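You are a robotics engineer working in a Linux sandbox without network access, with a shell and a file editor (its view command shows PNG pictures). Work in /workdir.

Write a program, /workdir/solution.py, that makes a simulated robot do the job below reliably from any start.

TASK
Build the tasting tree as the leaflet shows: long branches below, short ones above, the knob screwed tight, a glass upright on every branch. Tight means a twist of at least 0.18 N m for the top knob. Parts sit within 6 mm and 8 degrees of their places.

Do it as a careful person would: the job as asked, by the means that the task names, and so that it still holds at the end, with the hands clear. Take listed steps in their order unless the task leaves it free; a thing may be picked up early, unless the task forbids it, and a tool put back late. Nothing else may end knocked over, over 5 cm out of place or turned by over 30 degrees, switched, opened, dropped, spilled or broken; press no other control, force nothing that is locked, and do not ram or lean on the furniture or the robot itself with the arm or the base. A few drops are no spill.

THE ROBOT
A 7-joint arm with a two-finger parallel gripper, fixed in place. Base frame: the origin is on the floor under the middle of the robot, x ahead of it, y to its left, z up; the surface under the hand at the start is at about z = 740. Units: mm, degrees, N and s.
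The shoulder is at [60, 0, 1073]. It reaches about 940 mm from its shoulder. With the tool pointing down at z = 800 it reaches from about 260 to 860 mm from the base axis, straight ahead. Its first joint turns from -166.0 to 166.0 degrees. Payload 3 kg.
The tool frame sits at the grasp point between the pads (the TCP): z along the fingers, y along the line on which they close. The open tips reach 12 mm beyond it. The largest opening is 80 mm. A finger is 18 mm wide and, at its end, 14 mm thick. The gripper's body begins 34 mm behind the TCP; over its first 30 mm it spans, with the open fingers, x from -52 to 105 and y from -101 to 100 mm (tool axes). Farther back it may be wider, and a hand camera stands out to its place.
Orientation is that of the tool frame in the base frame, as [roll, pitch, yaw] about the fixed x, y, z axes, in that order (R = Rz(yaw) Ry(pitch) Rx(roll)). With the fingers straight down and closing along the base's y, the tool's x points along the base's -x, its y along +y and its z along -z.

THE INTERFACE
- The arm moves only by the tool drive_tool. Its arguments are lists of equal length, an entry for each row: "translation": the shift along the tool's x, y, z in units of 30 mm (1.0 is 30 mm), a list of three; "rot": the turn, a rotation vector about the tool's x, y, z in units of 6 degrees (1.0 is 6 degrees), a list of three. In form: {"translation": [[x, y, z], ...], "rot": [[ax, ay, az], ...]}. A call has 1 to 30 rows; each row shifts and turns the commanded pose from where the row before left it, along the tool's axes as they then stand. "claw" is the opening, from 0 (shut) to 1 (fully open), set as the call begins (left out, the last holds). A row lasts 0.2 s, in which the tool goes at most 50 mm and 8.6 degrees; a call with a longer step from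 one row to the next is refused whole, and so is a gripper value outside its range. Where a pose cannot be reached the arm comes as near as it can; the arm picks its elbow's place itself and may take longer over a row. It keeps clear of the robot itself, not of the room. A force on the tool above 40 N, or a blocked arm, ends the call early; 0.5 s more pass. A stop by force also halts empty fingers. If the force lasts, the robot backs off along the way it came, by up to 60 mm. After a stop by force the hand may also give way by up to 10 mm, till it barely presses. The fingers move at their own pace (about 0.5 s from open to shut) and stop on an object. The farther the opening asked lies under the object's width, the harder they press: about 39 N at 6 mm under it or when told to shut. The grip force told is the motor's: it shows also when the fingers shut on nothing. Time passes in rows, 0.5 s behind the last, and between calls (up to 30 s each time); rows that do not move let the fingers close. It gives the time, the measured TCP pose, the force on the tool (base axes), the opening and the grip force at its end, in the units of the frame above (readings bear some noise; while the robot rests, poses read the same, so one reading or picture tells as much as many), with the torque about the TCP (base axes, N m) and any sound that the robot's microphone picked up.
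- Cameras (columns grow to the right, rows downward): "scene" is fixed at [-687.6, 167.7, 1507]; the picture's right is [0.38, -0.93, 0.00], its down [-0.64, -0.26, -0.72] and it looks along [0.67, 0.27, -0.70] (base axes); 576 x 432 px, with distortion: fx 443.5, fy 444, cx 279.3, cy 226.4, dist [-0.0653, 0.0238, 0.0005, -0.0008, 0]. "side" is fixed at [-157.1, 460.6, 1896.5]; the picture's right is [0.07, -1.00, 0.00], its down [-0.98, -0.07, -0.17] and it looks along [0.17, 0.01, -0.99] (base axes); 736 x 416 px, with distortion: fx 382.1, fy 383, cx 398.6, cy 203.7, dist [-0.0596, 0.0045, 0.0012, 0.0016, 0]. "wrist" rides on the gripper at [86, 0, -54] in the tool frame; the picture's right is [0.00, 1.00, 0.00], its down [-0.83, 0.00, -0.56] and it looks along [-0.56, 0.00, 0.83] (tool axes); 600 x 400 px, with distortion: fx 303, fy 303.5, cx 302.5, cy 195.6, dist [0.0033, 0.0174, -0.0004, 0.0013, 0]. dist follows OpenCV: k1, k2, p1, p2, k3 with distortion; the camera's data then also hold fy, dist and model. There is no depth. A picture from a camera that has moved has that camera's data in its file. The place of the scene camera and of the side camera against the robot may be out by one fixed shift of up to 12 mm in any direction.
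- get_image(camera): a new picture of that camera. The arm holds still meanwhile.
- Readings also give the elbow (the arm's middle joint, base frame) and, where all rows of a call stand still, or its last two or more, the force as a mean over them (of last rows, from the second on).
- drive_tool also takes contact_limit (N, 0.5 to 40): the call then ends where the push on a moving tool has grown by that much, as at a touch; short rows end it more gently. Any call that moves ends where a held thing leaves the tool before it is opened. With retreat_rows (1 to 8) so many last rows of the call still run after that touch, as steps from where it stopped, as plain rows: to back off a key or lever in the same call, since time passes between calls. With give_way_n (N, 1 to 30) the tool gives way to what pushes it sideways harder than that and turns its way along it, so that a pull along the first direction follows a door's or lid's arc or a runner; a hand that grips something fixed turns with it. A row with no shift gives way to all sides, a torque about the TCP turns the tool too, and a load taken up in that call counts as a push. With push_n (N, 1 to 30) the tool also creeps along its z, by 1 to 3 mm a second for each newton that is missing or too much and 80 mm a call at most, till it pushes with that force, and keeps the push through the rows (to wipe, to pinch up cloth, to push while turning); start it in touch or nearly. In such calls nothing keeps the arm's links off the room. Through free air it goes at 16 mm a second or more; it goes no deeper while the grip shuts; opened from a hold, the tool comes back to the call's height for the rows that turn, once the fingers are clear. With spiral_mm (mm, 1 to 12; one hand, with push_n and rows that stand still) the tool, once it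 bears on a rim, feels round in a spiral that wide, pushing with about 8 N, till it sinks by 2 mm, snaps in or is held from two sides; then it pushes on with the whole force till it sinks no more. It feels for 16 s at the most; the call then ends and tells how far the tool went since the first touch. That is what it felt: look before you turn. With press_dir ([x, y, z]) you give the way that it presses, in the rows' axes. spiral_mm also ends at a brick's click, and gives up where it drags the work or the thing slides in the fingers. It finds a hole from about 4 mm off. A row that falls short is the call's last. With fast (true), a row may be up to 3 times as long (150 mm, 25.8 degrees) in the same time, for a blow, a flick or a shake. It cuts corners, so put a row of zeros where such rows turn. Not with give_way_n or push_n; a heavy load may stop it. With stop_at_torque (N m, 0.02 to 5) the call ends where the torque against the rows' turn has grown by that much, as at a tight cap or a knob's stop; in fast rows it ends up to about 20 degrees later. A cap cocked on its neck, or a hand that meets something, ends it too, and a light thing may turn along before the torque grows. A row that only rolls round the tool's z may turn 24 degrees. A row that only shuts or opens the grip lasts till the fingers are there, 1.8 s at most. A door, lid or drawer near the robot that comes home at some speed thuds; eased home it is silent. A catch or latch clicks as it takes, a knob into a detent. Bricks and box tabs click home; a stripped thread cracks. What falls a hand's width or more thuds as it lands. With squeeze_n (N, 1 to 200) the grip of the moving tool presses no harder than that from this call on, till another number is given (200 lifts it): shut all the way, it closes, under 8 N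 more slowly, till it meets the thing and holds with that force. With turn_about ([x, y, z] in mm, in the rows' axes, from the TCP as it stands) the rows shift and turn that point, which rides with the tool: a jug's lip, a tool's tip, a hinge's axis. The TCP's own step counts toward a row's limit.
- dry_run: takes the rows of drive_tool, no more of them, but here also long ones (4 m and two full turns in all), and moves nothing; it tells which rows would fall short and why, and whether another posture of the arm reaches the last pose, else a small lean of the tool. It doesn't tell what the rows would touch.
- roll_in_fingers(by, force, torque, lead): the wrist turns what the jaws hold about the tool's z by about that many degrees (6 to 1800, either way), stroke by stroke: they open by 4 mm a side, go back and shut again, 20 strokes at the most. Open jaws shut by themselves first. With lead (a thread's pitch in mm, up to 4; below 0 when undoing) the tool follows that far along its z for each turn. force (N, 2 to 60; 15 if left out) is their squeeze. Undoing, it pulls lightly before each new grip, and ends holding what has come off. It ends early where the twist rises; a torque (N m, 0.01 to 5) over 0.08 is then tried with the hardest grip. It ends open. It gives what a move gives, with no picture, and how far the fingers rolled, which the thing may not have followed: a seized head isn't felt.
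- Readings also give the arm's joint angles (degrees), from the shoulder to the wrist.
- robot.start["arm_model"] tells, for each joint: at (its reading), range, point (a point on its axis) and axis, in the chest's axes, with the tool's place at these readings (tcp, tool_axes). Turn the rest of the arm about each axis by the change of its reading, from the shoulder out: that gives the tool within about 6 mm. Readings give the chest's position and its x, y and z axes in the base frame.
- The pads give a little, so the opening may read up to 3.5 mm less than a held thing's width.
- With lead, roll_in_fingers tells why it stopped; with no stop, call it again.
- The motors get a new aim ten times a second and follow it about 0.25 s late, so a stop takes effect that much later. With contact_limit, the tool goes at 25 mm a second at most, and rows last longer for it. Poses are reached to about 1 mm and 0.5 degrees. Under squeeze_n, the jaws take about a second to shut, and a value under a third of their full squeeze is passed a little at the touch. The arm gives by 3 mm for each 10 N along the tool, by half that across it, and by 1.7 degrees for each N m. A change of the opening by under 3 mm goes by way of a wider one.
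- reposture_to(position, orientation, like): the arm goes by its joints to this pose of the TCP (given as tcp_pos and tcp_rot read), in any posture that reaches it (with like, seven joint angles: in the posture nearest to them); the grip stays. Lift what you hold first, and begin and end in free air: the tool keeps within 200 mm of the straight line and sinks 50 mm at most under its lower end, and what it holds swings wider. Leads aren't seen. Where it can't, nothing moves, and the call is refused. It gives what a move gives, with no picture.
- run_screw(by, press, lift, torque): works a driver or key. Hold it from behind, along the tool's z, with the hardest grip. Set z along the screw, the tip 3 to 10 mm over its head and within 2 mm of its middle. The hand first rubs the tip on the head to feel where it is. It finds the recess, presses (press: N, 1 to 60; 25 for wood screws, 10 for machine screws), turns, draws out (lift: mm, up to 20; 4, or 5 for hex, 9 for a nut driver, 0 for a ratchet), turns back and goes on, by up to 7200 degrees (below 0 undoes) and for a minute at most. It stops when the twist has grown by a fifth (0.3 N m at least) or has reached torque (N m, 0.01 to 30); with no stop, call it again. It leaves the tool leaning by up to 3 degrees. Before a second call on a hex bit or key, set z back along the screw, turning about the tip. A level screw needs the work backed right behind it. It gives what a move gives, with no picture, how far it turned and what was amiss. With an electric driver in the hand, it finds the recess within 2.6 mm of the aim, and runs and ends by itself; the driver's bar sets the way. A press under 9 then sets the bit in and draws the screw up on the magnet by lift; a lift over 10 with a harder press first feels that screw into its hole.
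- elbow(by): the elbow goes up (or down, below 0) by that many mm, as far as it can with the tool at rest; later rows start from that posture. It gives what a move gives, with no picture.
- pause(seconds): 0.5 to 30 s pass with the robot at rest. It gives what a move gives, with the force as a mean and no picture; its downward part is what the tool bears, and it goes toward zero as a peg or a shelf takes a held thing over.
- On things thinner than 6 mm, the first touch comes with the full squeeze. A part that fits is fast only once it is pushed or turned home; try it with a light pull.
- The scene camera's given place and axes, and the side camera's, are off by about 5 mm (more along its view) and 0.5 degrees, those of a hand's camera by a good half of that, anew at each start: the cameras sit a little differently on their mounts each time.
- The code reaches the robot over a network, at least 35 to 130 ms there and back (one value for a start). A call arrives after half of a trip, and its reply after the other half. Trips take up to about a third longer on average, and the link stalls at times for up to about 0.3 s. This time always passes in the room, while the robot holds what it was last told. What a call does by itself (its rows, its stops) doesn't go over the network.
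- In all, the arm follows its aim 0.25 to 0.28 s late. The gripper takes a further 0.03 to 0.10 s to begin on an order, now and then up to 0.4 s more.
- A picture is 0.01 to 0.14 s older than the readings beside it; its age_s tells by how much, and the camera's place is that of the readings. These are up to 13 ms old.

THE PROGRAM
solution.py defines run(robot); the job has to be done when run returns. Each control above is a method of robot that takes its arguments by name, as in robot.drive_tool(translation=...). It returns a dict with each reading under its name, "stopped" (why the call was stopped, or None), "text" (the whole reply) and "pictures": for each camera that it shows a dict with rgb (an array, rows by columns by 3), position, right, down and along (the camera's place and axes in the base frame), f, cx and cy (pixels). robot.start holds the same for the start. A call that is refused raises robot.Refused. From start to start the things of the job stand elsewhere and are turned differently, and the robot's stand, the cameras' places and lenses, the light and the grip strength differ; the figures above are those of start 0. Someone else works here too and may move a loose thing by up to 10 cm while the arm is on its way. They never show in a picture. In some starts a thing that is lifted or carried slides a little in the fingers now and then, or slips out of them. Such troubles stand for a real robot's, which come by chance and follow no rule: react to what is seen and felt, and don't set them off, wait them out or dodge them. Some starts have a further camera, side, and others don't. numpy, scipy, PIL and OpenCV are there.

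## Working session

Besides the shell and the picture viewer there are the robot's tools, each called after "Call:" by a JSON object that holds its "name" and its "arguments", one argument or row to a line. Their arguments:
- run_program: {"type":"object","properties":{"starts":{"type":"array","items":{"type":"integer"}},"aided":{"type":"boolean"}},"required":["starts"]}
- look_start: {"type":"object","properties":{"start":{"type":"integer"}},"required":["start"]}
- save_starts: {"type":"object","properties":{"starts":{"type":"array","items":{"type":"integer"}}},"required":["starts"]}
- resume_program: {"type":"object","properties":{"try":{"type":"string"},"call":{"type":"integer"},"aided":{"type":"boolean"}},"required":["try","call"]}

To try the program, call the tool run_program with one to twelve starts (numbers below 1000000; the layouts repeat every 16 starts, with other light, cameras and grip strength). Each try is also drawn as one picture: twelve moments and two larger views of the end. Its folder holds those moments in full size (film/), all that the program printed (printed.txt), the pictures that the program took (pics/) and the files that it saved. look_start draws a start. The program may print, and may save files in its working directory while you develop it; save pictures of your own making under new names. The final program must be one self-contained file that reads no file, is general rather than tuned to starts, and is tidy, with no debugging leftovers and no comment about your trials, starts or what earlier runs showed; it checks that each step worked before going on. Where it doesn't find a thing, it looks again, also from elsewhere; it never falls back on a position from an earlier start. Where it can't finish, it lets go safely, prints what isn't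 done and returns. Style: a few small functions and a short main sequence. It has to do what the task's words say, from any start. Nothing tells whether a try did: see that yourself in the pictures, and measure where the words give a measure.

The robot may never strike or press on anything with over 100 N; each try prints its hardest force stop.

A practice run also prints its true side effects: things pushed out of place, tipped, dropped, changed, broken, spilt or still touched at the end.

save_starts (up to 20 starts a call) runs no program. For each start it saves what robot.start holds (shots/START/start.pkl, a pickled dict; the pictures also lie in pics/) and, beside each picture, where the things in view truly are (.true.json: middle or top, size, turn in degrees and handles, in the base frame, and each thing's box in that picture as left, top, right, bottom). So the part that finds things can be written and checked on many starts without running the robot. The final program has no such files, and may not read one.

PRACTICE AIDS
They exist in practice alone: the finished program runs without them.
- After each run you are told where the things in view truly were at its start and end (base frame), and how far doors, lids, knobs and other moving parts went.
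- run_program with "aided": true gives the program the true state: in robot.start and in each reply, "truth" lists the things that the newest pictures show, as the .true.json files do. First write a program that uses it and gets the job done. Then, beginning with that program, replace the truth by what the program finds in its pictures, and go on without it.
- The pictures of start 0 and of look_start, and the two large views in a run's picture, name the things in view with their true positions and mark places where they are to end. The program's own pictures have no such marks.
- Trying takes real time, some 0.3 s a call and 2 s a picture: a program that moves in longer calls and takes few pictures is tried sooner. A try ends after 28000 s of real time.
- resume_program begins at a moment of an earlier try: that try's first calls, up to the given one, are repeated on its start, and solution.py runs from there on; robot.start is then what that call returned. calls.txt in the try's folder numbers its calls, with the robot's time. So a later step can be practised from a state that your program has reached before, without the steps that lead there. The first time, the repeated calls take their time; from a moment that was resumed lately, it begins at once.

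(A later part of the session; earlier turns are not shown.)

Call:
{"name": "run_program", "arguments": {
  "starts": [120001,240018,360035,480052,600069,720086,840103,960120,1337,2714,44011,55004]
}}

```text
start 120001: the program ran to its end; ended at 1251 s after 542 calls; force stops 0; side effects: none; picture: runs/052_start120001/film.png
truly, at the start (base frame, mm): tree foot middle [101.0, 546.0, 827.0], turned -104.0 degrees; trunk sleeve middle [103.0, 354.0, 775.0], turned 120.0 degrees; upper hub middle [201.0, 362.0, 752.0], turned 15.0 degrees; long branch middle [-193.0, 391.0, 755.0], turned -96.0 degrees; tasting glass middle [364.0, 541.0, 774.0], turned 174.0 degrees; long branch middle [-361.0, 495.0, 755.0], turned 53.0 degrees; tasting glass middle [632.0, 608.0, 774.0], turned 86.0 degrees; long branch middle [-203.0, 516.0, 755.0], turned 168.0 degrees; tasting glass middle [292.0, 383.0, 774.0], turned 171.0 degrees; long branch middle [-209.0, 698.0, 755.0], turned -84.0 degrees; tasting glass middle [556.0, 368.0, 774.0], turned 99.0 degrees; short branch middle [-2.0, 380.0, 755.0], turned -169.0 degrees; tasting glass middle [440.0, 338.0, 774.0], turned -43.0 degrees; short branch middle [-54.0, 466.0, 755.0], turned 176.0 degrees; tasting glass middle [494.0, 511.0, 774.0], turned 86.0 degrees; short branch middle [-68.0, 554.0, 755.0], turned -171.0 degrees
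truly, at the end (base frame, mm): tree foot middle [101.0, 546.0, 827.0], turned -104.0 degrees; trunk sleeve middle [100.0, 547.0, 844.0], turned 97.0 degrees; upper hub middle [101.0, 546.0, 891.0], turned 121.0 degrees; long branch middle [29.0, 564.0, 804.0], turned 166.0 degrees; tasting glass middle [-3.0, 572.0, 826.0], turned -85.0 degrees; long branch middle [118.0, 618.0, 804.0], turned 76.0 degrees; tasting glass middle [167.0, 586.0, 921.0], turned -167.0 degrees; long branch middle [172.0, 529.0, 804.0], turned -14.0 degrees; tasting glass middle [205.0, 522.0, 826.0], turned -157.0 degrees; long branch middle [83.0, 475.0, 804.0], turned -104.0 degrees; tasting glass middle [142.0, 480.0, 921.0], turned 145.0 degrees; short branch middle [151.0, 577.0, 899.0], turned 31.0 degrees; tasting glass middle [60.0, 611.0, 921.0], turned 3.0 degrees; short branch middle [132.0, 496.0, 899.0], turned -59.0 degrees; tasting glass middle [76.0, 444.0, 826.0], turned 57.0 degrees; short branch middle [70.0, 596.0, 899.0], turned 121.0 degrees
Moving a short branch to a free spot.
Moving a long branch to a free spot.
Setback: the short branch has moved too far in the fingers.
Setback: the short branch is not between the fingers.
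Setback: a move was stopped: stopped in row 11: the held thing left the tool; the commanded pose is now the measured one.
The tree is built, with the knob tight and a glass on every branch.

start 240018: the program ran to its end; ended at 1245 s after 494 calls; force stops 0; side effects: none; picture: runs/052_start240018/film.png
truly, at the start (base frame, mm): tree foot middle [479.0, 417.0, 827.0], turned -136.0 degrees; trunk sleeve middle [319.0, 453.0, 775.0], turned 158.0 degrees; upper hub middle [352.0, 356.0, 752.0], turned 38.0 degrees; long branch middle [74.0, 587.0, 755.0], turned 11.0 degrees; tasting glass middle [501.0, 184.0, 774.0], turned 151.0 degrees; long branch middle [165.0, 651.0, 755.0], turned 129.0 degrees; tasting glass middle [562.0, 104.0, 774.0], turned 148.0 degrees; long branch middle [243.0, 691.0, 755.0], turned 131.0 degrees; tasting glass middle [815.0, 50.0, 774.0], turned -164.0 degrees; long branch middle [394.0, 789.0, 755.0], turned 104.0 degrees; tasting glass middle [552.0, 261.0, 774.0], turned -105.0 degrees; short branch middle [463.0, 637.0, 755.0], turned 79.0 degrees; tasting glass middle [721.0, 256.0, 774.0], turned 140.0 degrees; short branch middle [217.0, 481.0, 755.0], turned 118.0 degrees; tasting glass middle [684.0, 36.0, 774.0], turned -157.0 degrees; short branch middle [287.0, 546.0, 755.0], turned -50.0 degrees
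truly, at the end (base frame, mm): tree foot middle [479.0, 416.0, 827.0], turned -136.0 degrees; trunk sleeve middle [480.0, 416.0, 844.0], turned 143.0 degrees; upper hub middle [479.0, 416.0, 891.0], turned -1.0 degrees; long branch middle [532.0, 468.0, 806.0], turned 44.0 degrees; tasting glass middle [404.0, 342.0, 826.0], turned 120.0 degrees; long branch middle [531.0, 364.0, 804.0], turned -46.0 degrees; tasting glass middle [480.0, 339.0, 921.0], turned 178.0 degrees; long branch middle [427.0, 365.0, 804.0], turned -136.0 degrees; tasting glass middle [400.0, 417.0, 921.0], turned -134.0 degrees; long branch middle [428.0, 469.0, 804.0], turned 134.0 degrees; tasting glass middle [554.0, 341.0, 826.0], turned -60.0 degrees; short branch middle [478.0, 357.0, 899.0], turned -91.0 degrees; tasting glass middle [555.0, 491.0, 828.0], turned -69.0 degrees; short branch middle [538.0, 415.0, 899.0], turned -1.0 degrees; tasting glass middle [479.0, 492.0, 921.0], turned -112.0 degrees; short branch middle [420.0, 417.0, 899.0], turned 179.0 degrees
Moving a hub to a free spot.
Setback: the long branch is not where it was.
Moving a long branch to a free spot.
Moving a short branch to a free spot.
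The tree is built, with the knob tight and a glass on every branch.

start 360035: the program ran to its end; ended at 1114 s after 468 calls; force stops 0; side effects: none; picture: runs/052_start360035/film.png
truly, at the start (base frame, mm): tree foot middle [139.0, 613.0, 827.0], turned 161.0 degrees; trunk sleeve middle [217.0, 762.0, 775.0], turned 44.0 degrees; upper hub middle [-13.0, 512.0, 752.0], turned -7.0 degrees; long branch middle [-330.0, 419.0, 755.0], turned 174.0 degrees; tasting glass middle [282.0, 568.0, 774.0], turned 83.0 degrees; long branch middle [-259.0, 529.0, 755.0], turned 177.0 degrees; tasting glass middle [287.0, 482.0, 774.0], turned 1.0 degrees; long branch middle [-229.0, 600.0, 755.0], turned 176.0 degrees; tasting glass middle [382.0, 404.0, 774.0], turned 80.0 degrees; long branch middle [-199.0, 725.0, 755.0], turned -150.0 degrees; tasting glass middle [504.0, 492.0, 774.0], turned 169.0 degrees; short branch middle [-42.0, 420.0, 755.0], turned -6.0 degrees; tasting glass middle [359.0, 768.0, 774.0], turned 179.0 degrees; short branch middle [-86.0, 615.0, 755.0], turned 180.0 degrees; tasting glass middle [374.0, 551.0, 774.0], turned 13.0 degrees; short branch middle [154.0, 430.0, 755.0], turned 17.0 degrees
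truly, at the end (base frame, mm): tree foot middle [139.0, 613.0, 827.0], turned 161.0 degrees; trunk sleeve middle [139.0, 614.0, 844.0], turned 68.0 degrees; upper hub middle [139.0, 614.0, 891.0], turned 26.0 degrees; long branch middle [69.0, 637.0, 804.0], turned 161.0 degrees; tasting glass middle [173.0, 545.0, 921.0], turned 84.0 degrees; long branch middle [162.0, 683.0, 804.0], turned 71.0 degrees; tasting glass middle [241.0, 580.0, 826.0], turned -18.0 degrees; long branch middle [208.0, 590.0, 804.0], turned -19.0 degrees; tasting glass middle [105.0, 683.0, 921.0], turned 107.0 degrees; long branch middle [115.0, 544.0, 804.0], turned -109.0 degrees; tasting glass middle [69.0, 579.0, 921.0], turned -149.0 degrees; short branch middle [86.0, 587.0, 899.0], turned -154.0 degrees; tasting glass middle [173.0, 714.0, 826.0], turned -4.0 degrees; short branch middle [191.0, 640.0, 899.0], turned 26.0 degrees; tasting glass middle [38.0, 648.0, 826.0], turned 39.0 degrees; short branch middle [112.0, 666.0, 899.0], turned 116.0 degrees
Moving a short branch to a free spot.
Moving a glass to a free spot.
Setback: the long branch is not where it was.
The tree is built, with the knob tight and a glass on every branch.

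start 480052: the program ran to its end; ended at 1022 s after 409 calls; force stops 0; side effects: none; picture: runs/052_start480052/film.png
truly, at the start (base frame, mm): tree foot middle [191.0, 512.0, 827.0], turned -179.0 degrees; trunk sleeve middle [55.0, 425.0, 775.0], turned -85.0 degrees; upper hub middle [331.0, 389.0, 752.0], turned 179.0 degrees; long branch middle [-260.0, 417.0, 755.0], turned 13.0 degrees; tasting glass middle [383.0, 564.0, 774.0], turned 139.0 degrees; long branch middle [-274.0, 512.0, 755.0], turned 172.0 degrees; tasting glass middle [514.0, 552.0, 774.0], turned -35.0 degrees; long branch middle [-355.0, 664.0, 755.0], turned 112.0 degrees; tasting glass middle [554.0, 738.0, 774.0], turned -82.0 degrees; long branch middle [-253.0, 668.0, 755.0], turned -74.0 degrees; tasting glass middle [-13.0, 735.0, 774.0], turned 10.0 degrees; short branch middle [-71.0, 411.0, 755.0], turned 171.0 degrees; tasting glass middle [462.0, 686.0, 774.0], turned -101.0 degrees; short branch middle [-20.0, 562.0, 755.0], turned -94.0 degrees; tasting glass middle [410.0, 463.0, 774.0], turned 158.0 degrees; short branch middle [-120.0, 507.0, 755.0], turned 156.0 degrees
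truly, at the end (base frame, mm): tree foot middle [191.0, 512.0, 827.0], turned -178.0 degrees; trunk sleeve middle [191.0, 511.0, 844.0], turned -83.0 degrees; upper hub middle [191.0, 511.0, 891.0], turned -133.0 degrees; long branch middle [117.0, 509.0, 804.0], turned -178.0 degrees; tasting glass middle [297.0, 514.0, 826.0], turned -176.0 degrees; long branch middle [264.0, 514.0, 804.0], turned 2.0 degrees; tasting glass middle [245.0, 567.0, 921.0], turned -34.0 degrees; long branch middle [188.0, 585.0, 804.0], turned 92.0 degrees; tasting glass middle [139.0, 455.0, 921.0], turned -141.0 degrees; long branch middle [193.0, 438.0, 804.0], turned -88.0 degrees; tasting glass middle [247.0, 458.0, 921.0], turned -20.0 degrees; short branch middle [151.0, 468.0, 899.0], turned -133.0 degrees; tasting glass middle [135.0, 564.0, 921.0], turned -68.0 degrees; short branch middle [234.0, 471.0, 899.0], turned -43.0 degrees; tasting glass middle [194.0, 406.0, 826.0], turned 144.0 degrees; short branch middle [231.0, 554.0, 899.0], turned 47.0 degrees
The tree is built, with the knob tight and a glass on every branch.

start 600069: the program ran to its end; ended at 1107 s after 466 calls; force stops 0; side effects: none; picture: runs/052_start600069/film.png
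truly, at the start (base frame, mm): tree foot middle [151.0, 635.0, 827.0], turned 87.0 degrees; trunk sleeve middle [173.0, 743.0, 775.0], turned 0.0 degrees; upper hub middle [409.0, 723.0, 752.0], turned 12.0 degrees; long branch middle [-201.0, 478.0, 755.0], turned -174.0 degrees; tasting glass middle [275.0, 540.0, 774.0], turned 1.0 degrees; long branch middle [-167.0, 563.0, 755.0], turned 170.0 degrees; tasting glass middle [281.0, 706.0, 774.0], turned -117.0 degrees; long branch middle [-192.0, 657.0, 755.0], turned -170.0 degrees; tasting glass middle [491.0, 498.0, 774.0], turned -6.0 degrees; long branch middle [51.0, 476.0, 755.0], turned -83.0 degrees; tasting glass middle [366.0, 531.0, 774.0], turned 69.0 degrees; short branch middle [-34.0, 624.0, 755.0], turned 45.0 degrees; tasting glass middle [378.0, 453.0, 774.0], turned -100.0 degrees; short branch middle [87.0, 774.0, 755.0], turned 10.0 degrees; tasting glass middle [463.0, 609.0, 774.0], turned -86.0 degrees; short branch middle [160.0, 469.0, 755.0], turned -136.0 degrees
truly, at the end (base frame, mm): tree foot middle [88.0, 628.0, 827.0], turned 86.0 degrees; trunk sleeve middle [88.0, 628.0, 844.0], turned -3.0 degrees; upper hub middle [88.0, 629.0, 891.0], turned -48.0 degrees; long branch middle [15.0, 633.0, 804.0], turned 176.0 degrees; tasting glass middle [-18.0, 635.0, 826.0], turned 43.0 degrees; long branch middle [84.0, 555.0, 804.0], turned -94.0 degrees; tasting glass middle [194.0, 622.0, 826.0], turned -60.0 degrees; long branch middle [93.0, 701.0, 804.0], turned 86.0 degrees; tasting glass middle [37.0, 687.0, 921.0], turned 66.0 degrees; long branch middle [161.0, 623.0, 804.0], turned -4.0 degrees; tasting glass middle [82.0, 523.0, 826.0], turned 50.0 degrees; short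 branch middle [44.0, 590.0, 899.0], turned -138.0 degrees; tasting glass middle [95.0, 735.0, 826.0], turned 61.0 degrees; short branch middle [132.0, 668.0, 899.0], turned 42.0 degrees; tasting glass middle [139.0, 572.0, 921.0], turned -59.0 degrees; short branch middle [49.0, 673.0, 899.0], turned 132.0 degrees
Setback: the foot did not stay in its place.
Moving a short branch to a free spot.
Moving a short branch to a free spot.
Moving a short branch to a free spot.
The tree is built, with the knob tight and a glass on every branch.

start 720086: the program ran to its end; ended at 1159 s after 462 calls; force stops 0; side effects: none; picture: runs/052_start720086/film.png
truly, at the start (base frame, mm): tree foot middle [100.0, 503.0, 827.0], turned 0.0 degrees; trunk sleeve middle [112.0, 363.0, 775.0], turned -108.0 degrees; upper hub middle [362.0, 301.0, 752.0], turned -134.0 degrees; long branch middle [-239.0, 340.0, 755.0], turned -163.0 degrees; tasting glass middle [443.0, 667.0, 774.0], turned -119.0 degrees; long branch middle [-196.0, 429.0, 755.0], turned 172.0 degrees; tasting glass middle [194.0, 639.0, 774.0], turned -18.0 degrees; long branch middle [-277.0, 512.0, 755.0], turned -174.0 degrees; tasting glass middle [247.0, 490.0, 774.0], turned -146.0 degrees; long branch middle [-248.0, 602.0, 755.0], turned -180.0 degrees; tasting glass middle [499.0, 506.0, 774.0], turned -50.0 degrees; short branch middle [-41.0, 335.0, 755.0], turned -103.0 degrees; tasting glass middle [578.0, 354.0, 774.0], turned 17.0 degrees; short branch middle [-140.0, 536.0, 755.0], turned 77.0 degrees; tasting glass middle [376.0, 522.0, 774.0], turned 1.0 degrees; short branch middle [-228.0, 717.0, 755.0], turned -176.0 degrees
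truly, at the end (base frame, mm): tree foot middle [100.0, 503.0, 827.0], turned 0.0 degrees; trunk sleeve middle [100.0, 503.0, 844.0], turned -114.0 degrees; upper hub middle [100.0, 503.0, 891.0], turned -135.0 degrees; long branch middle [27.0, 503.0, 804.0], turned 180.0 degrees; tasting glass middle [155.0, 449.0, 921.0], turned -90.0 degrees; long branch middle [174.0, 503.0, 804.0], turned 0.0 degrees; tasting glass middle [-5.0, 504.0, 826.0], turned 57.0 degrees; long branch middle [100.0, 576.0, 804.0], turned 90.0 degrees; tasting glass middle [47.0, 449.0, 921.0], turned -100.0 degrees; long branch middle [100.0, 430.0, 804.0], turned -90.0 degrees; tasting glass middle [46.0, 557.0, 921.0], turned -20.0 degrees; short branch middle [142.0, 544.0, 899.0], turned 45.0 degrees; tasting glass middle [156.0, 557.0, 921.0], turned 62.0 degrees; short branch middle [59.0, 462.0, 899.0], turned -135.0 degrees; tasting glass middle [100.0, 397.0, 826.0], turned -14.0 degrees; short branch middle [59.0, 545.0, 899.0], turned 135.0 degrees
Moving a sleeve to a free spot.
Moving a glass to a free spot.
Moving a long branch to a free spot.
The tree is built, with the knob tight and a glass on every branch.

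start 840103: the program ran to its end; ended at 821 s after 346 calls; force stops 0; side effects: tr short is still touched; picture: runs/052_start840103/film.png
truly, at the start (base frame, mm): tree foot middle [256.0, 616.0, 827.0], turned -103.0 degrees; trunk sleeve middle [87.0, 495.0, 775.0], turned 23.0 degrees; upper hub middle [111.0, 420.0, 752.0], turned 103.0 degrees; long branch middle [-127.0, 416.0, 755.0], turned -73.0 degrees; tasting glass middle [374.0, 460.0, 774.0], turned -171.0 degrees; long branch middle [-120.0, 550.0, 755.0], turned -9.0 degrees; tasting glass middle [394.0, 568.0, 774.0], turned -13.0 degrees; long branch middle [-233.0, 725.0, 755.0], turned -174.0 degrees; tasting glass middle [628.0, 521.0, 774.0], turned 30.0 degrees; long branch middle [-196.0, 631.0, 755.0], turned -171.0 degrees; tasting glass middle [514.0, 727.0, 774.0], turned 98.0 degrees; short branch middle [6.0, 361.0, 755.0], turned 37.0 degrees; tasting glass middle [479.0, 367.0, 774.0], turned -124.0 degrees; short branch middle [-9.0, 452.0, 755.0], turned 177.0 degrees; tasting glass middle [510.0, 540.0, 774.0], turned -154.0 degrees; short branch middle [80.0, 605.0, 755.0], turned -112.0 degrees
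truly, at the end (base frame, mm): tree foot middle [256.0, 616.0, 827.0], turned -103.0 degrees; trunk sleeve middle [256.0, 617.0, 844.0], turned 11.0 degrees; upper hub middle [256.0, 616.0, 891.0], turned 122.0 degrees; long branch middle [328.0, 599.0, 805.0], turned -13.0 degrees; tasting glass middle [374.0, 460.0, 774.0], turned -171.0 degrees; long branch middle [273.0, 688.0, 805.0], turned 77.0 degrees; tasting glass middle [579.0, 419.0, 774.0], turned -34.0 degrees; long branch middle [185.0, 633.0, 805.0], turned 167.0 degrees; tasting glass middle [628.0, 521.0, 774.0], turned 30.0 degrees; long branch middle [240.0, 545.0, 805.0], turned -103.0 degrees; tasting glass middle [514.0, 727.0, 774.0], turned 98.0 degrees; short branch middle [-79.0, 321.0, 804.0], turned 52.0 degrees; tasting glass middle [479.0, 367.0, 774.0], turned -124.0 degrees; short branch middle [306.0, 647.0, 899.0], turned 32.0 degrees; tasting glass middle [510.0, 540.0, 774.0], turned -154.0 degrees; short branch middle [287.0, 566.0, 899.0], turned -58.0 degrees
Moving a glass to a free spot.
Setback: a move was stopped: stopped in row 7: the held thing left the tool; the commanded pose is now the measured one.
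Setback: a move was stopped: stopped in row 9: the held thing left the tool; the commanded pose is now the measured one.
Setback: the tree is not where it was.
Setback: the place for the short branch is out of reach.
Setback: the place for the short branch is out of reach.
Setback: the place for the short branch is out of reach.
Setback: the place for the short branch is out of reach.
Setback: the place for the short branch is out of reach.
Setback: the place for the short branch is out of reach.
Setback: the place for the short branch is out of reach.
Setback: the place for the short branch is out of reach.
The hand could not be cleared: the place for the short branch is out of reach.
Not done: 1 x short branch not in place; 8 x glass not in place.

start 960120: the program ran to its end; ended at 1177 s after 503 calls; force stops 0; side effects: none; picture: runs/052_start960120/film.png
truly, at the start (base frame, mm): tree foot middle [150.0, 553.0, 827.0], turned 0.0 degrees; trunk sleeve middle [309.0, 364.0, 775.0], turned 170.0 degrees; upper hub middle [151.0, 707.0, 752.0], turned -63.0 degrees; long branch middle [-128.0, 362.0, 755.0], turned 19.0 degrees; tasting glass middle [162.0, 425.0, 774.0], turned 154.0 degrees; long branch middle [-256.0, 493.0, 755.0], turned -160.0 degrees; tasting glass middle [293.0, 602.0, 774.0], turned 143.0 degrees; long branch middle [-215.0, 741.0, 755.0], turned -173.0 degrees; tasting glass middle [397.0, 716.0, 774.0], turned -68.0 degrees; long branch middle [-295.0, 630.0, 755.0], turned 75.0 degrees; tasting glass middle [314.0, 450.0, 774.0], turned -114.0 degrees; short branch middle [66.0, 391.0, 755.0], turned 118.0 degrees; tasting glass middle [476.0, 370.0, 774.0], turned 100.0 degrees; short branch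 middle [57.0, 693.0, 755.0], turned -105.0 degrees; tasting glass middle [468.0, 508.0, 774.0], turned -45.0 degrees; short branch middle [-115.0, 497.0, 755.0], turned -70.0 degrees
truly, at the end (base frame, mm): tree foot middle [150.0, 553.0, 827.0], turned 0.0 degrees; trunk sleeve middle [151.0, 553.0, 844.0], turned -158.0 degrees; upper hub middle [150.0, 553.0, 891.0], turned -135.0 degrees; long branch middle [77.0, 553.0, 804.0], turned 180.0 degrees; tasting glass middle [95.0, 498.0, 921.0], turned 171.0 degrees; long branch middle [150.0, 479.0, 804.0], turned -90.0 degrees; tasting glass middle [45.0, 552.0, 826.0], turned -82.0 degrees; long branch middle [224.0, 553.0, 804.0], turned 0.0 degrees; tasting glass middle [150.0, 661.0, 826.0], turned 83.0 degrees; long branch middle [150.0, 626.0, 804.0], turned 90.0 degrees; tasting glass middle [257.0, 554.0, 826.0], turned -54.0 degrees; short branch middle [192.0, 511.0, 899.0], turned -45.0 degrees; tasting glass middle [96.0, 606.0, 921.0], turned 145.0 degrees; short branch middle [109.0, 594.0, 899.0], turned 135.0 degrees; tasting glass middle [151.0, 447.0, 826.0], turned -59.0 degrees; short branch middle [109.0, 511.0, 899.0], turned -135.0 degrees
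Moving a short branch to a free spot.
Setback: a move was stopped: stopped in row 9: the held thing left the tool; the commanded pose is now the measured one.
Moving a short branch to a free spot.
Moving a short branch to a free spot.
Moving a hub to a free spot.
Moving a glass to a free spot.
Moving a short branch to a free spot.
The tree is built, with the knob tight and a glass on every branch.

start 1337: the program ran to its end; ended at 1076 s after 448 calls; force stops 0; side effects: none; picture: runs/052_start1337/film.png
truly, at the start (base frame, mm): tree foot middle [241.0, 567.0, 827.0], turned 72.0 degrees; trunk sleeve middle [83.0, 346.0, 775.0], turned -79.0 degrees; upper hub middle [62.0, 615.0, 752.0], turned 78.0 degrees; long branch middle [-230.0, 314.0, 755.0], turned 26.0 degrees; tasting glass middle [442.0, 371.0, 774.0], turned 0.0 degrees; long branch middle [-118.0, 401.0, 755.0], turned 84.0 degrees; tasting glass middle [376.0, 290.0, 774.0], turned 138.0 degrees; long branch middle [-247.0, 471.0, 755.0], turned 29.0 degrees; tasting glass middle [518.0, 379.0, 774.0], turned -10.0 degrees; long branch middle [-199.0, 594.0, 755.0], turned -82.0 degrees; tasting glass middle [615.0, 589.0, 774.0], turned 105.0 degrees; short branch middle [238.0, 360.0, 755.0], turned -49.0 degrees; tasting glass middle [484.0, 632.0, 774.0], turned -8.0 degrees; short branch middle [-16.0, 332.0, 755.0], turned 115.0 degrees; tasting glass middle [421.0, 489.0, 774.0], turned -66.0 degrees; short branch middle [-71.0, 712.0, 755.0], turned 8.0 degrees
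truly, at the end (base frame, mm): tree foot middle [241.0, 567.0, 827.0], turned 72.0 degrees; trunk sleeve middle [241.0, 567.0, 844.0], turned -96.0 degrees; upper hub middle [241.0, 567.0, 891.0], turned 118.0 degrees; long branch middle [264.0, 637.0, 804.0], turned 72.0 degrees; tasting glass middle [274.0, 669.0, 826.0], turned -152.0 degrees; long branch middle [311.0, 544.0, 804.0], turned -18.0 degrees; tasting glass middle [206.0, 634.0, 921.0], turned -179.0 degrees; long branch middle [171.0, 589.0, 804.0], turned 162.0 degrees; tasting glass middle [174.0, 532.0, 921.0], turned 48.0 degrees; long branch middle [218.0, 497.0, 804.0], turned -108.0 degrees; tasting glass middle [309.0, 602.0, 921.0], turned 117.0 degrees; short branch middle [269.0, 515.0, 899.0], turned -62.0 degrees; tasting glass middle [141.0, 599.0, 826.0], turned -175.0 degrees; short branch middle [189.0, 540.0, 899.0], turned -152.0 degrees; tasting glass middle [209.0, 466.0, 826.0], turned -113.0 degrees; short branch middle [214.0, 619.0, 899.0], turned 118.0 degrees
Moving a long branch to a free spot.
Moving a short branch to a free spot.
The tree is built, with the knob tight and a glass on every branch.

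start 2714: the program ran to its end; ended at 1193 s after 506 calls; force stops 0; side effects: none; picture: runs/052_start2714/film.png
truly, at the start (base frame, mm): tree foot middle [196.0, 616.0, 827.0], turned -3.0 degrees; trunk sleeve middle [-49.0, 514.0, 775.0], turned -11.0 degrees; upper hub middle [236.0, 475.0, 752.0], turned -86.0 degrees; long branch middle [-246.0, 519.0, 755.0], turned 99.0 degrees; tasting glass middle [496.0, 534.0, 774.0], turned 29.0 degrees; long branch middle [-131.0, 541.0, 755.0], turned 84.0 degrees; tasting glass middle [322.0, 704.0, 774.0], turned 71.0 degrees; long branch middle [22.0, 773.0, 755.0], turned 89.0 degrees; tasting glass middle [628.0, 455.0, 774.0], turned -12.0 degrees; long branch middle [-248.0, 705.0, 755.0], turned 114.0 degrees; tasting glass middle [362.0, 578.0, 774.0], turned 59.0 degrees; short branch middle [-105.0, 431.0, 755.0], turned 179.0 degrees; tasting glass middle [512.0, 644.0, 774.0], turned 157.0 degrees; short branch middle [25.0, 520.0, 755.0], turned 50.0 degrees; tasting glass middle [399.0, 777.0, 774.0], turned 78.0 degrees; short branch middle [38.0, 632.0, 755.0], turned -144.0 degrees
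truly, at the end (base frame, mm): tree foot middle [196.0, 616.0, 827.0], turned -3.0 degrees; trunk sleeve middle [196.0, 616.0, 844.0], turned -25.0 degrees; upper hub middle [196.0, 616.0, 891.0], turned -47.0 degrees; long branch middle [123.0, 619.0, 804.0], turned 177.0 degrees; tasting glass middle [247.0, 561.0, 921.0], turned 41.0 degrees; long branch middle [199.0, 690.0, 804.0], turned 87.0 degrees; tasting glass middle [90.0, 621.0, 826.0], turned -142.0 degrees; long branch middle [193.0, 543.0, 804.0], turned -93.0 degrees; tasting glass middle [252.0, 667.0, 921.0], turned -1.0 degrees; long branch middle [269.0, 613.0, 804.0], turned -3.0 degrees; tasting glass middle [192.0, 510.0, 826.0], turned -49.0 degrees; short branch middle [240.0, 656.0, 899.0], turned 43.0 degrees; tasting glass middle [141.0, 563.0, 921.0], turned -175.0 degrees; short branch middle [236.0, 573.0, 899.0], turned -47.0 degrees; tasting glass middle [144.0, 672.0, 921.0], turned -57.0 degrees; short branch middle [153.0, 576.0, 899.0], turned -137.0 degrees
Moving a short branch to a free spot.
Moving a hub to a free spot.
Setback: a move was stopped: stopped in row 9: the held thing left the tool; the commanded pose is now the measured one.
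Moving a knob to a free spot.
Moving a hub to a free spot.
Moving a sleeve to a free spot.
The tree is built, with the knob tight and a glass on every branch.

start 44011: the program ran to its end; ended at 1088 s after 439 calls; force stops 0; side effects: none; picture: runs/052_start44011/film.png
truly, at the start (base frame, mm): tree foot middle [481.0, 320.0, 827.0], turned -45.0 degrees; trunk sleeve middle [595.0, 191.0, 775.0], turned 175.0 degrees; upper hub middle [408.0, 187.0, 752.0], turned -29.0 degrees; long branch middle [60.0, 506.0, 755.0], turned -38.0 degrees; tasting glass middle [330.0, 233.0, 774.0], turned -176.0 degrees; long branch middle [129.0, 566.0, 755.0], turned 115.0 degrees; tasting glass middle [734.0, 133.0, 774.0], turned -64.0 degrees; long branch middle [272.0, 579.0, 755.0], turned 140.0 degrees; tasting glass middle [858.0, -110.0, 774.0], turned 159.0 degrees; long branch middle [312.0, 716.0, 755.0], turned -140.0 degrees; tasting glass middle [875.0, 96.0, 774.0], turned -159.0 degrees; short branch middle [271.0, 310.0, 755.0], turned 130.0 degrees; tasting glass middle [562.0, 7.0, 774.0], turned -70.0 degrees; short branch middle [299.0, 447.0, 755.0], turned 134.0 degrees; tasting glass middle [771.0, -78.0, 774.0], turned -130.0 degrees; short branch middle [395.0, 459.0, 755.0], turned 147.0 degrees
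truly, at the end (base frame, mm): tree foot middle [481.0, 320.0, 827.0], turned -45.0 degrees; trunk sleeve middle [481.0, 320.0, 844.0], turned -169.0 degrees; upper hub middle [481.0, 320.0, 891.0], turned 90.0 degrees; long branch middle [429.0, 372.0, 804.0], turned 135.0 degrees; tasting glass middle [405.0, 397.0, 826.0], turned 168.0 degrees; long branch middle [428.0, 269.0, 804.0], turned -135.0 degrees; tasting glass middle [557.0, 394.0, 826.0], turned -79.0 degrees; long branch middle [532.0, 268.0, 804.0], turned -45.0 degrees; tasting glass middle [404.0, 322.0, 921.0], turned -96.0 degrees; long branch middle [533.0, 372.0, 804.0], turned 45.0 degrees; tasting glass middle [480.0, 244.0, 921.0], turned -115.0 degrees; short branch middle [540.0, 320.0, 899.0], turned 0.0 degrees; tasting glass middle [406.0, 244.0, 826.0], turned -70.0 degrees; short branch middle [422.0, 320.0, 899.0], turned 180.0 degrees; tasting glass middle [558.0, 320.0, 921.0], turned -70.0 degrees; short branch middle [481.0, 261.0, 899.0], turned -90.0 degrees
Moving a short branch to a free spot.
The tree is built, with the knob tight and a glass on every branch.

start 55004: the program ran to its end; ended at 1146 s after 463 calls; force stops 0; side effects: none; picture: runs/052_start55004/film.png
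truly, at the start (base frame, mm): tree foot middle [50.0, 553.0, 827.0], turned 0.0 degrees; trunk sleeve middle [-164.0, 316.0, 775.0], turned -145.0 degrees; upper hub middle [93.0, 684.0, 752.0], turned 73.0 degrees; long branch middle [-341.0, 413.0, 755.0], turned -82.0 degrees; tasting glass middle [46.0, 350.0, 774.0], turned -38.0 degrees; long branch middle [-333.0, 687.0, 755.0], turned -175.0 degrees; tasting glass middle [500.0, 446.0, 774.0], turned 172.0 degrees; long branch middle [-30.0, 434.0, 755.0], turned 179.0 degrees; tasting glass middle [285.0, 370.0, 774.0], turned -163.0 degrees; long branch middle [-317.0, 568.0, 755.0], turned -166.0 degrees; tasting glass middle [487.0, 355.0, 774.0], turned 136.0 degrees; short branch middle [-89.0, 653.0, 755.0], turned -81.0 degrees; tasting glass middle [362.0, 618.0, 774.0], turned 118.0 degrees; short branch middle [-244.0, 472.0, 755.0], turned -171.0 degrees; tasting glass middle [347.0, 531.0, 774.0], turned -137.0 degrees; short branch middle [-112.0, 543.0, 755.0], turned -171.0 degrees
truly, at the end (base frame, mm): tree foot middle [127.0, 525.0, 827.0], turned 1.0 degrees; trunk sleeve middle [127.0, 526.0, 844.0], turned 142.0 degrees; upper hub middle [127.0, 525.0, 891.0], turned 136.0 degrees; long branch middle [53.0, 524.0, 804.0], turned -179.0 degrees; tasting glass middle [20.0, 522.0, 826.0], turned -52.0 degrees; long branch middle [125.0, 599.0, 804.0], turned 91.0 degrees; tasting glass middle [73.0, 469.0, 921.0], turned -141.0 degrees; long branch middle [200.0, 527.0, 804.0], turned 1.0 degrees; tasting glass middle [129.0, 421.0, 826.0], turned 167.0 degrees; long branch middle [128.0, 452.0, 804.0], turned -89.0 degrees; tasting glass middle [181.0, 580.0, 921.0], turned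 152.0 degrees; short branch middle [86.0, 483.0, 899.0], turned -134.0 degrees; tasting glass middle [71.0, 578.0, 921.0], turned 135.0 degrees; short branch middle [168.0, 568.0, 899.0], turned 46.0 degrees; tasting glass middle [234.0, 527.0, 826.0], turned -61.0 degrees; short branch middle [169.0, 484.0, 899.0], turned -44.0 degrees
Setback: the foot did not stay in its place.
Moving a glass to a free spot.
The tree is built, with the knob tight and a glass on every branch.
```

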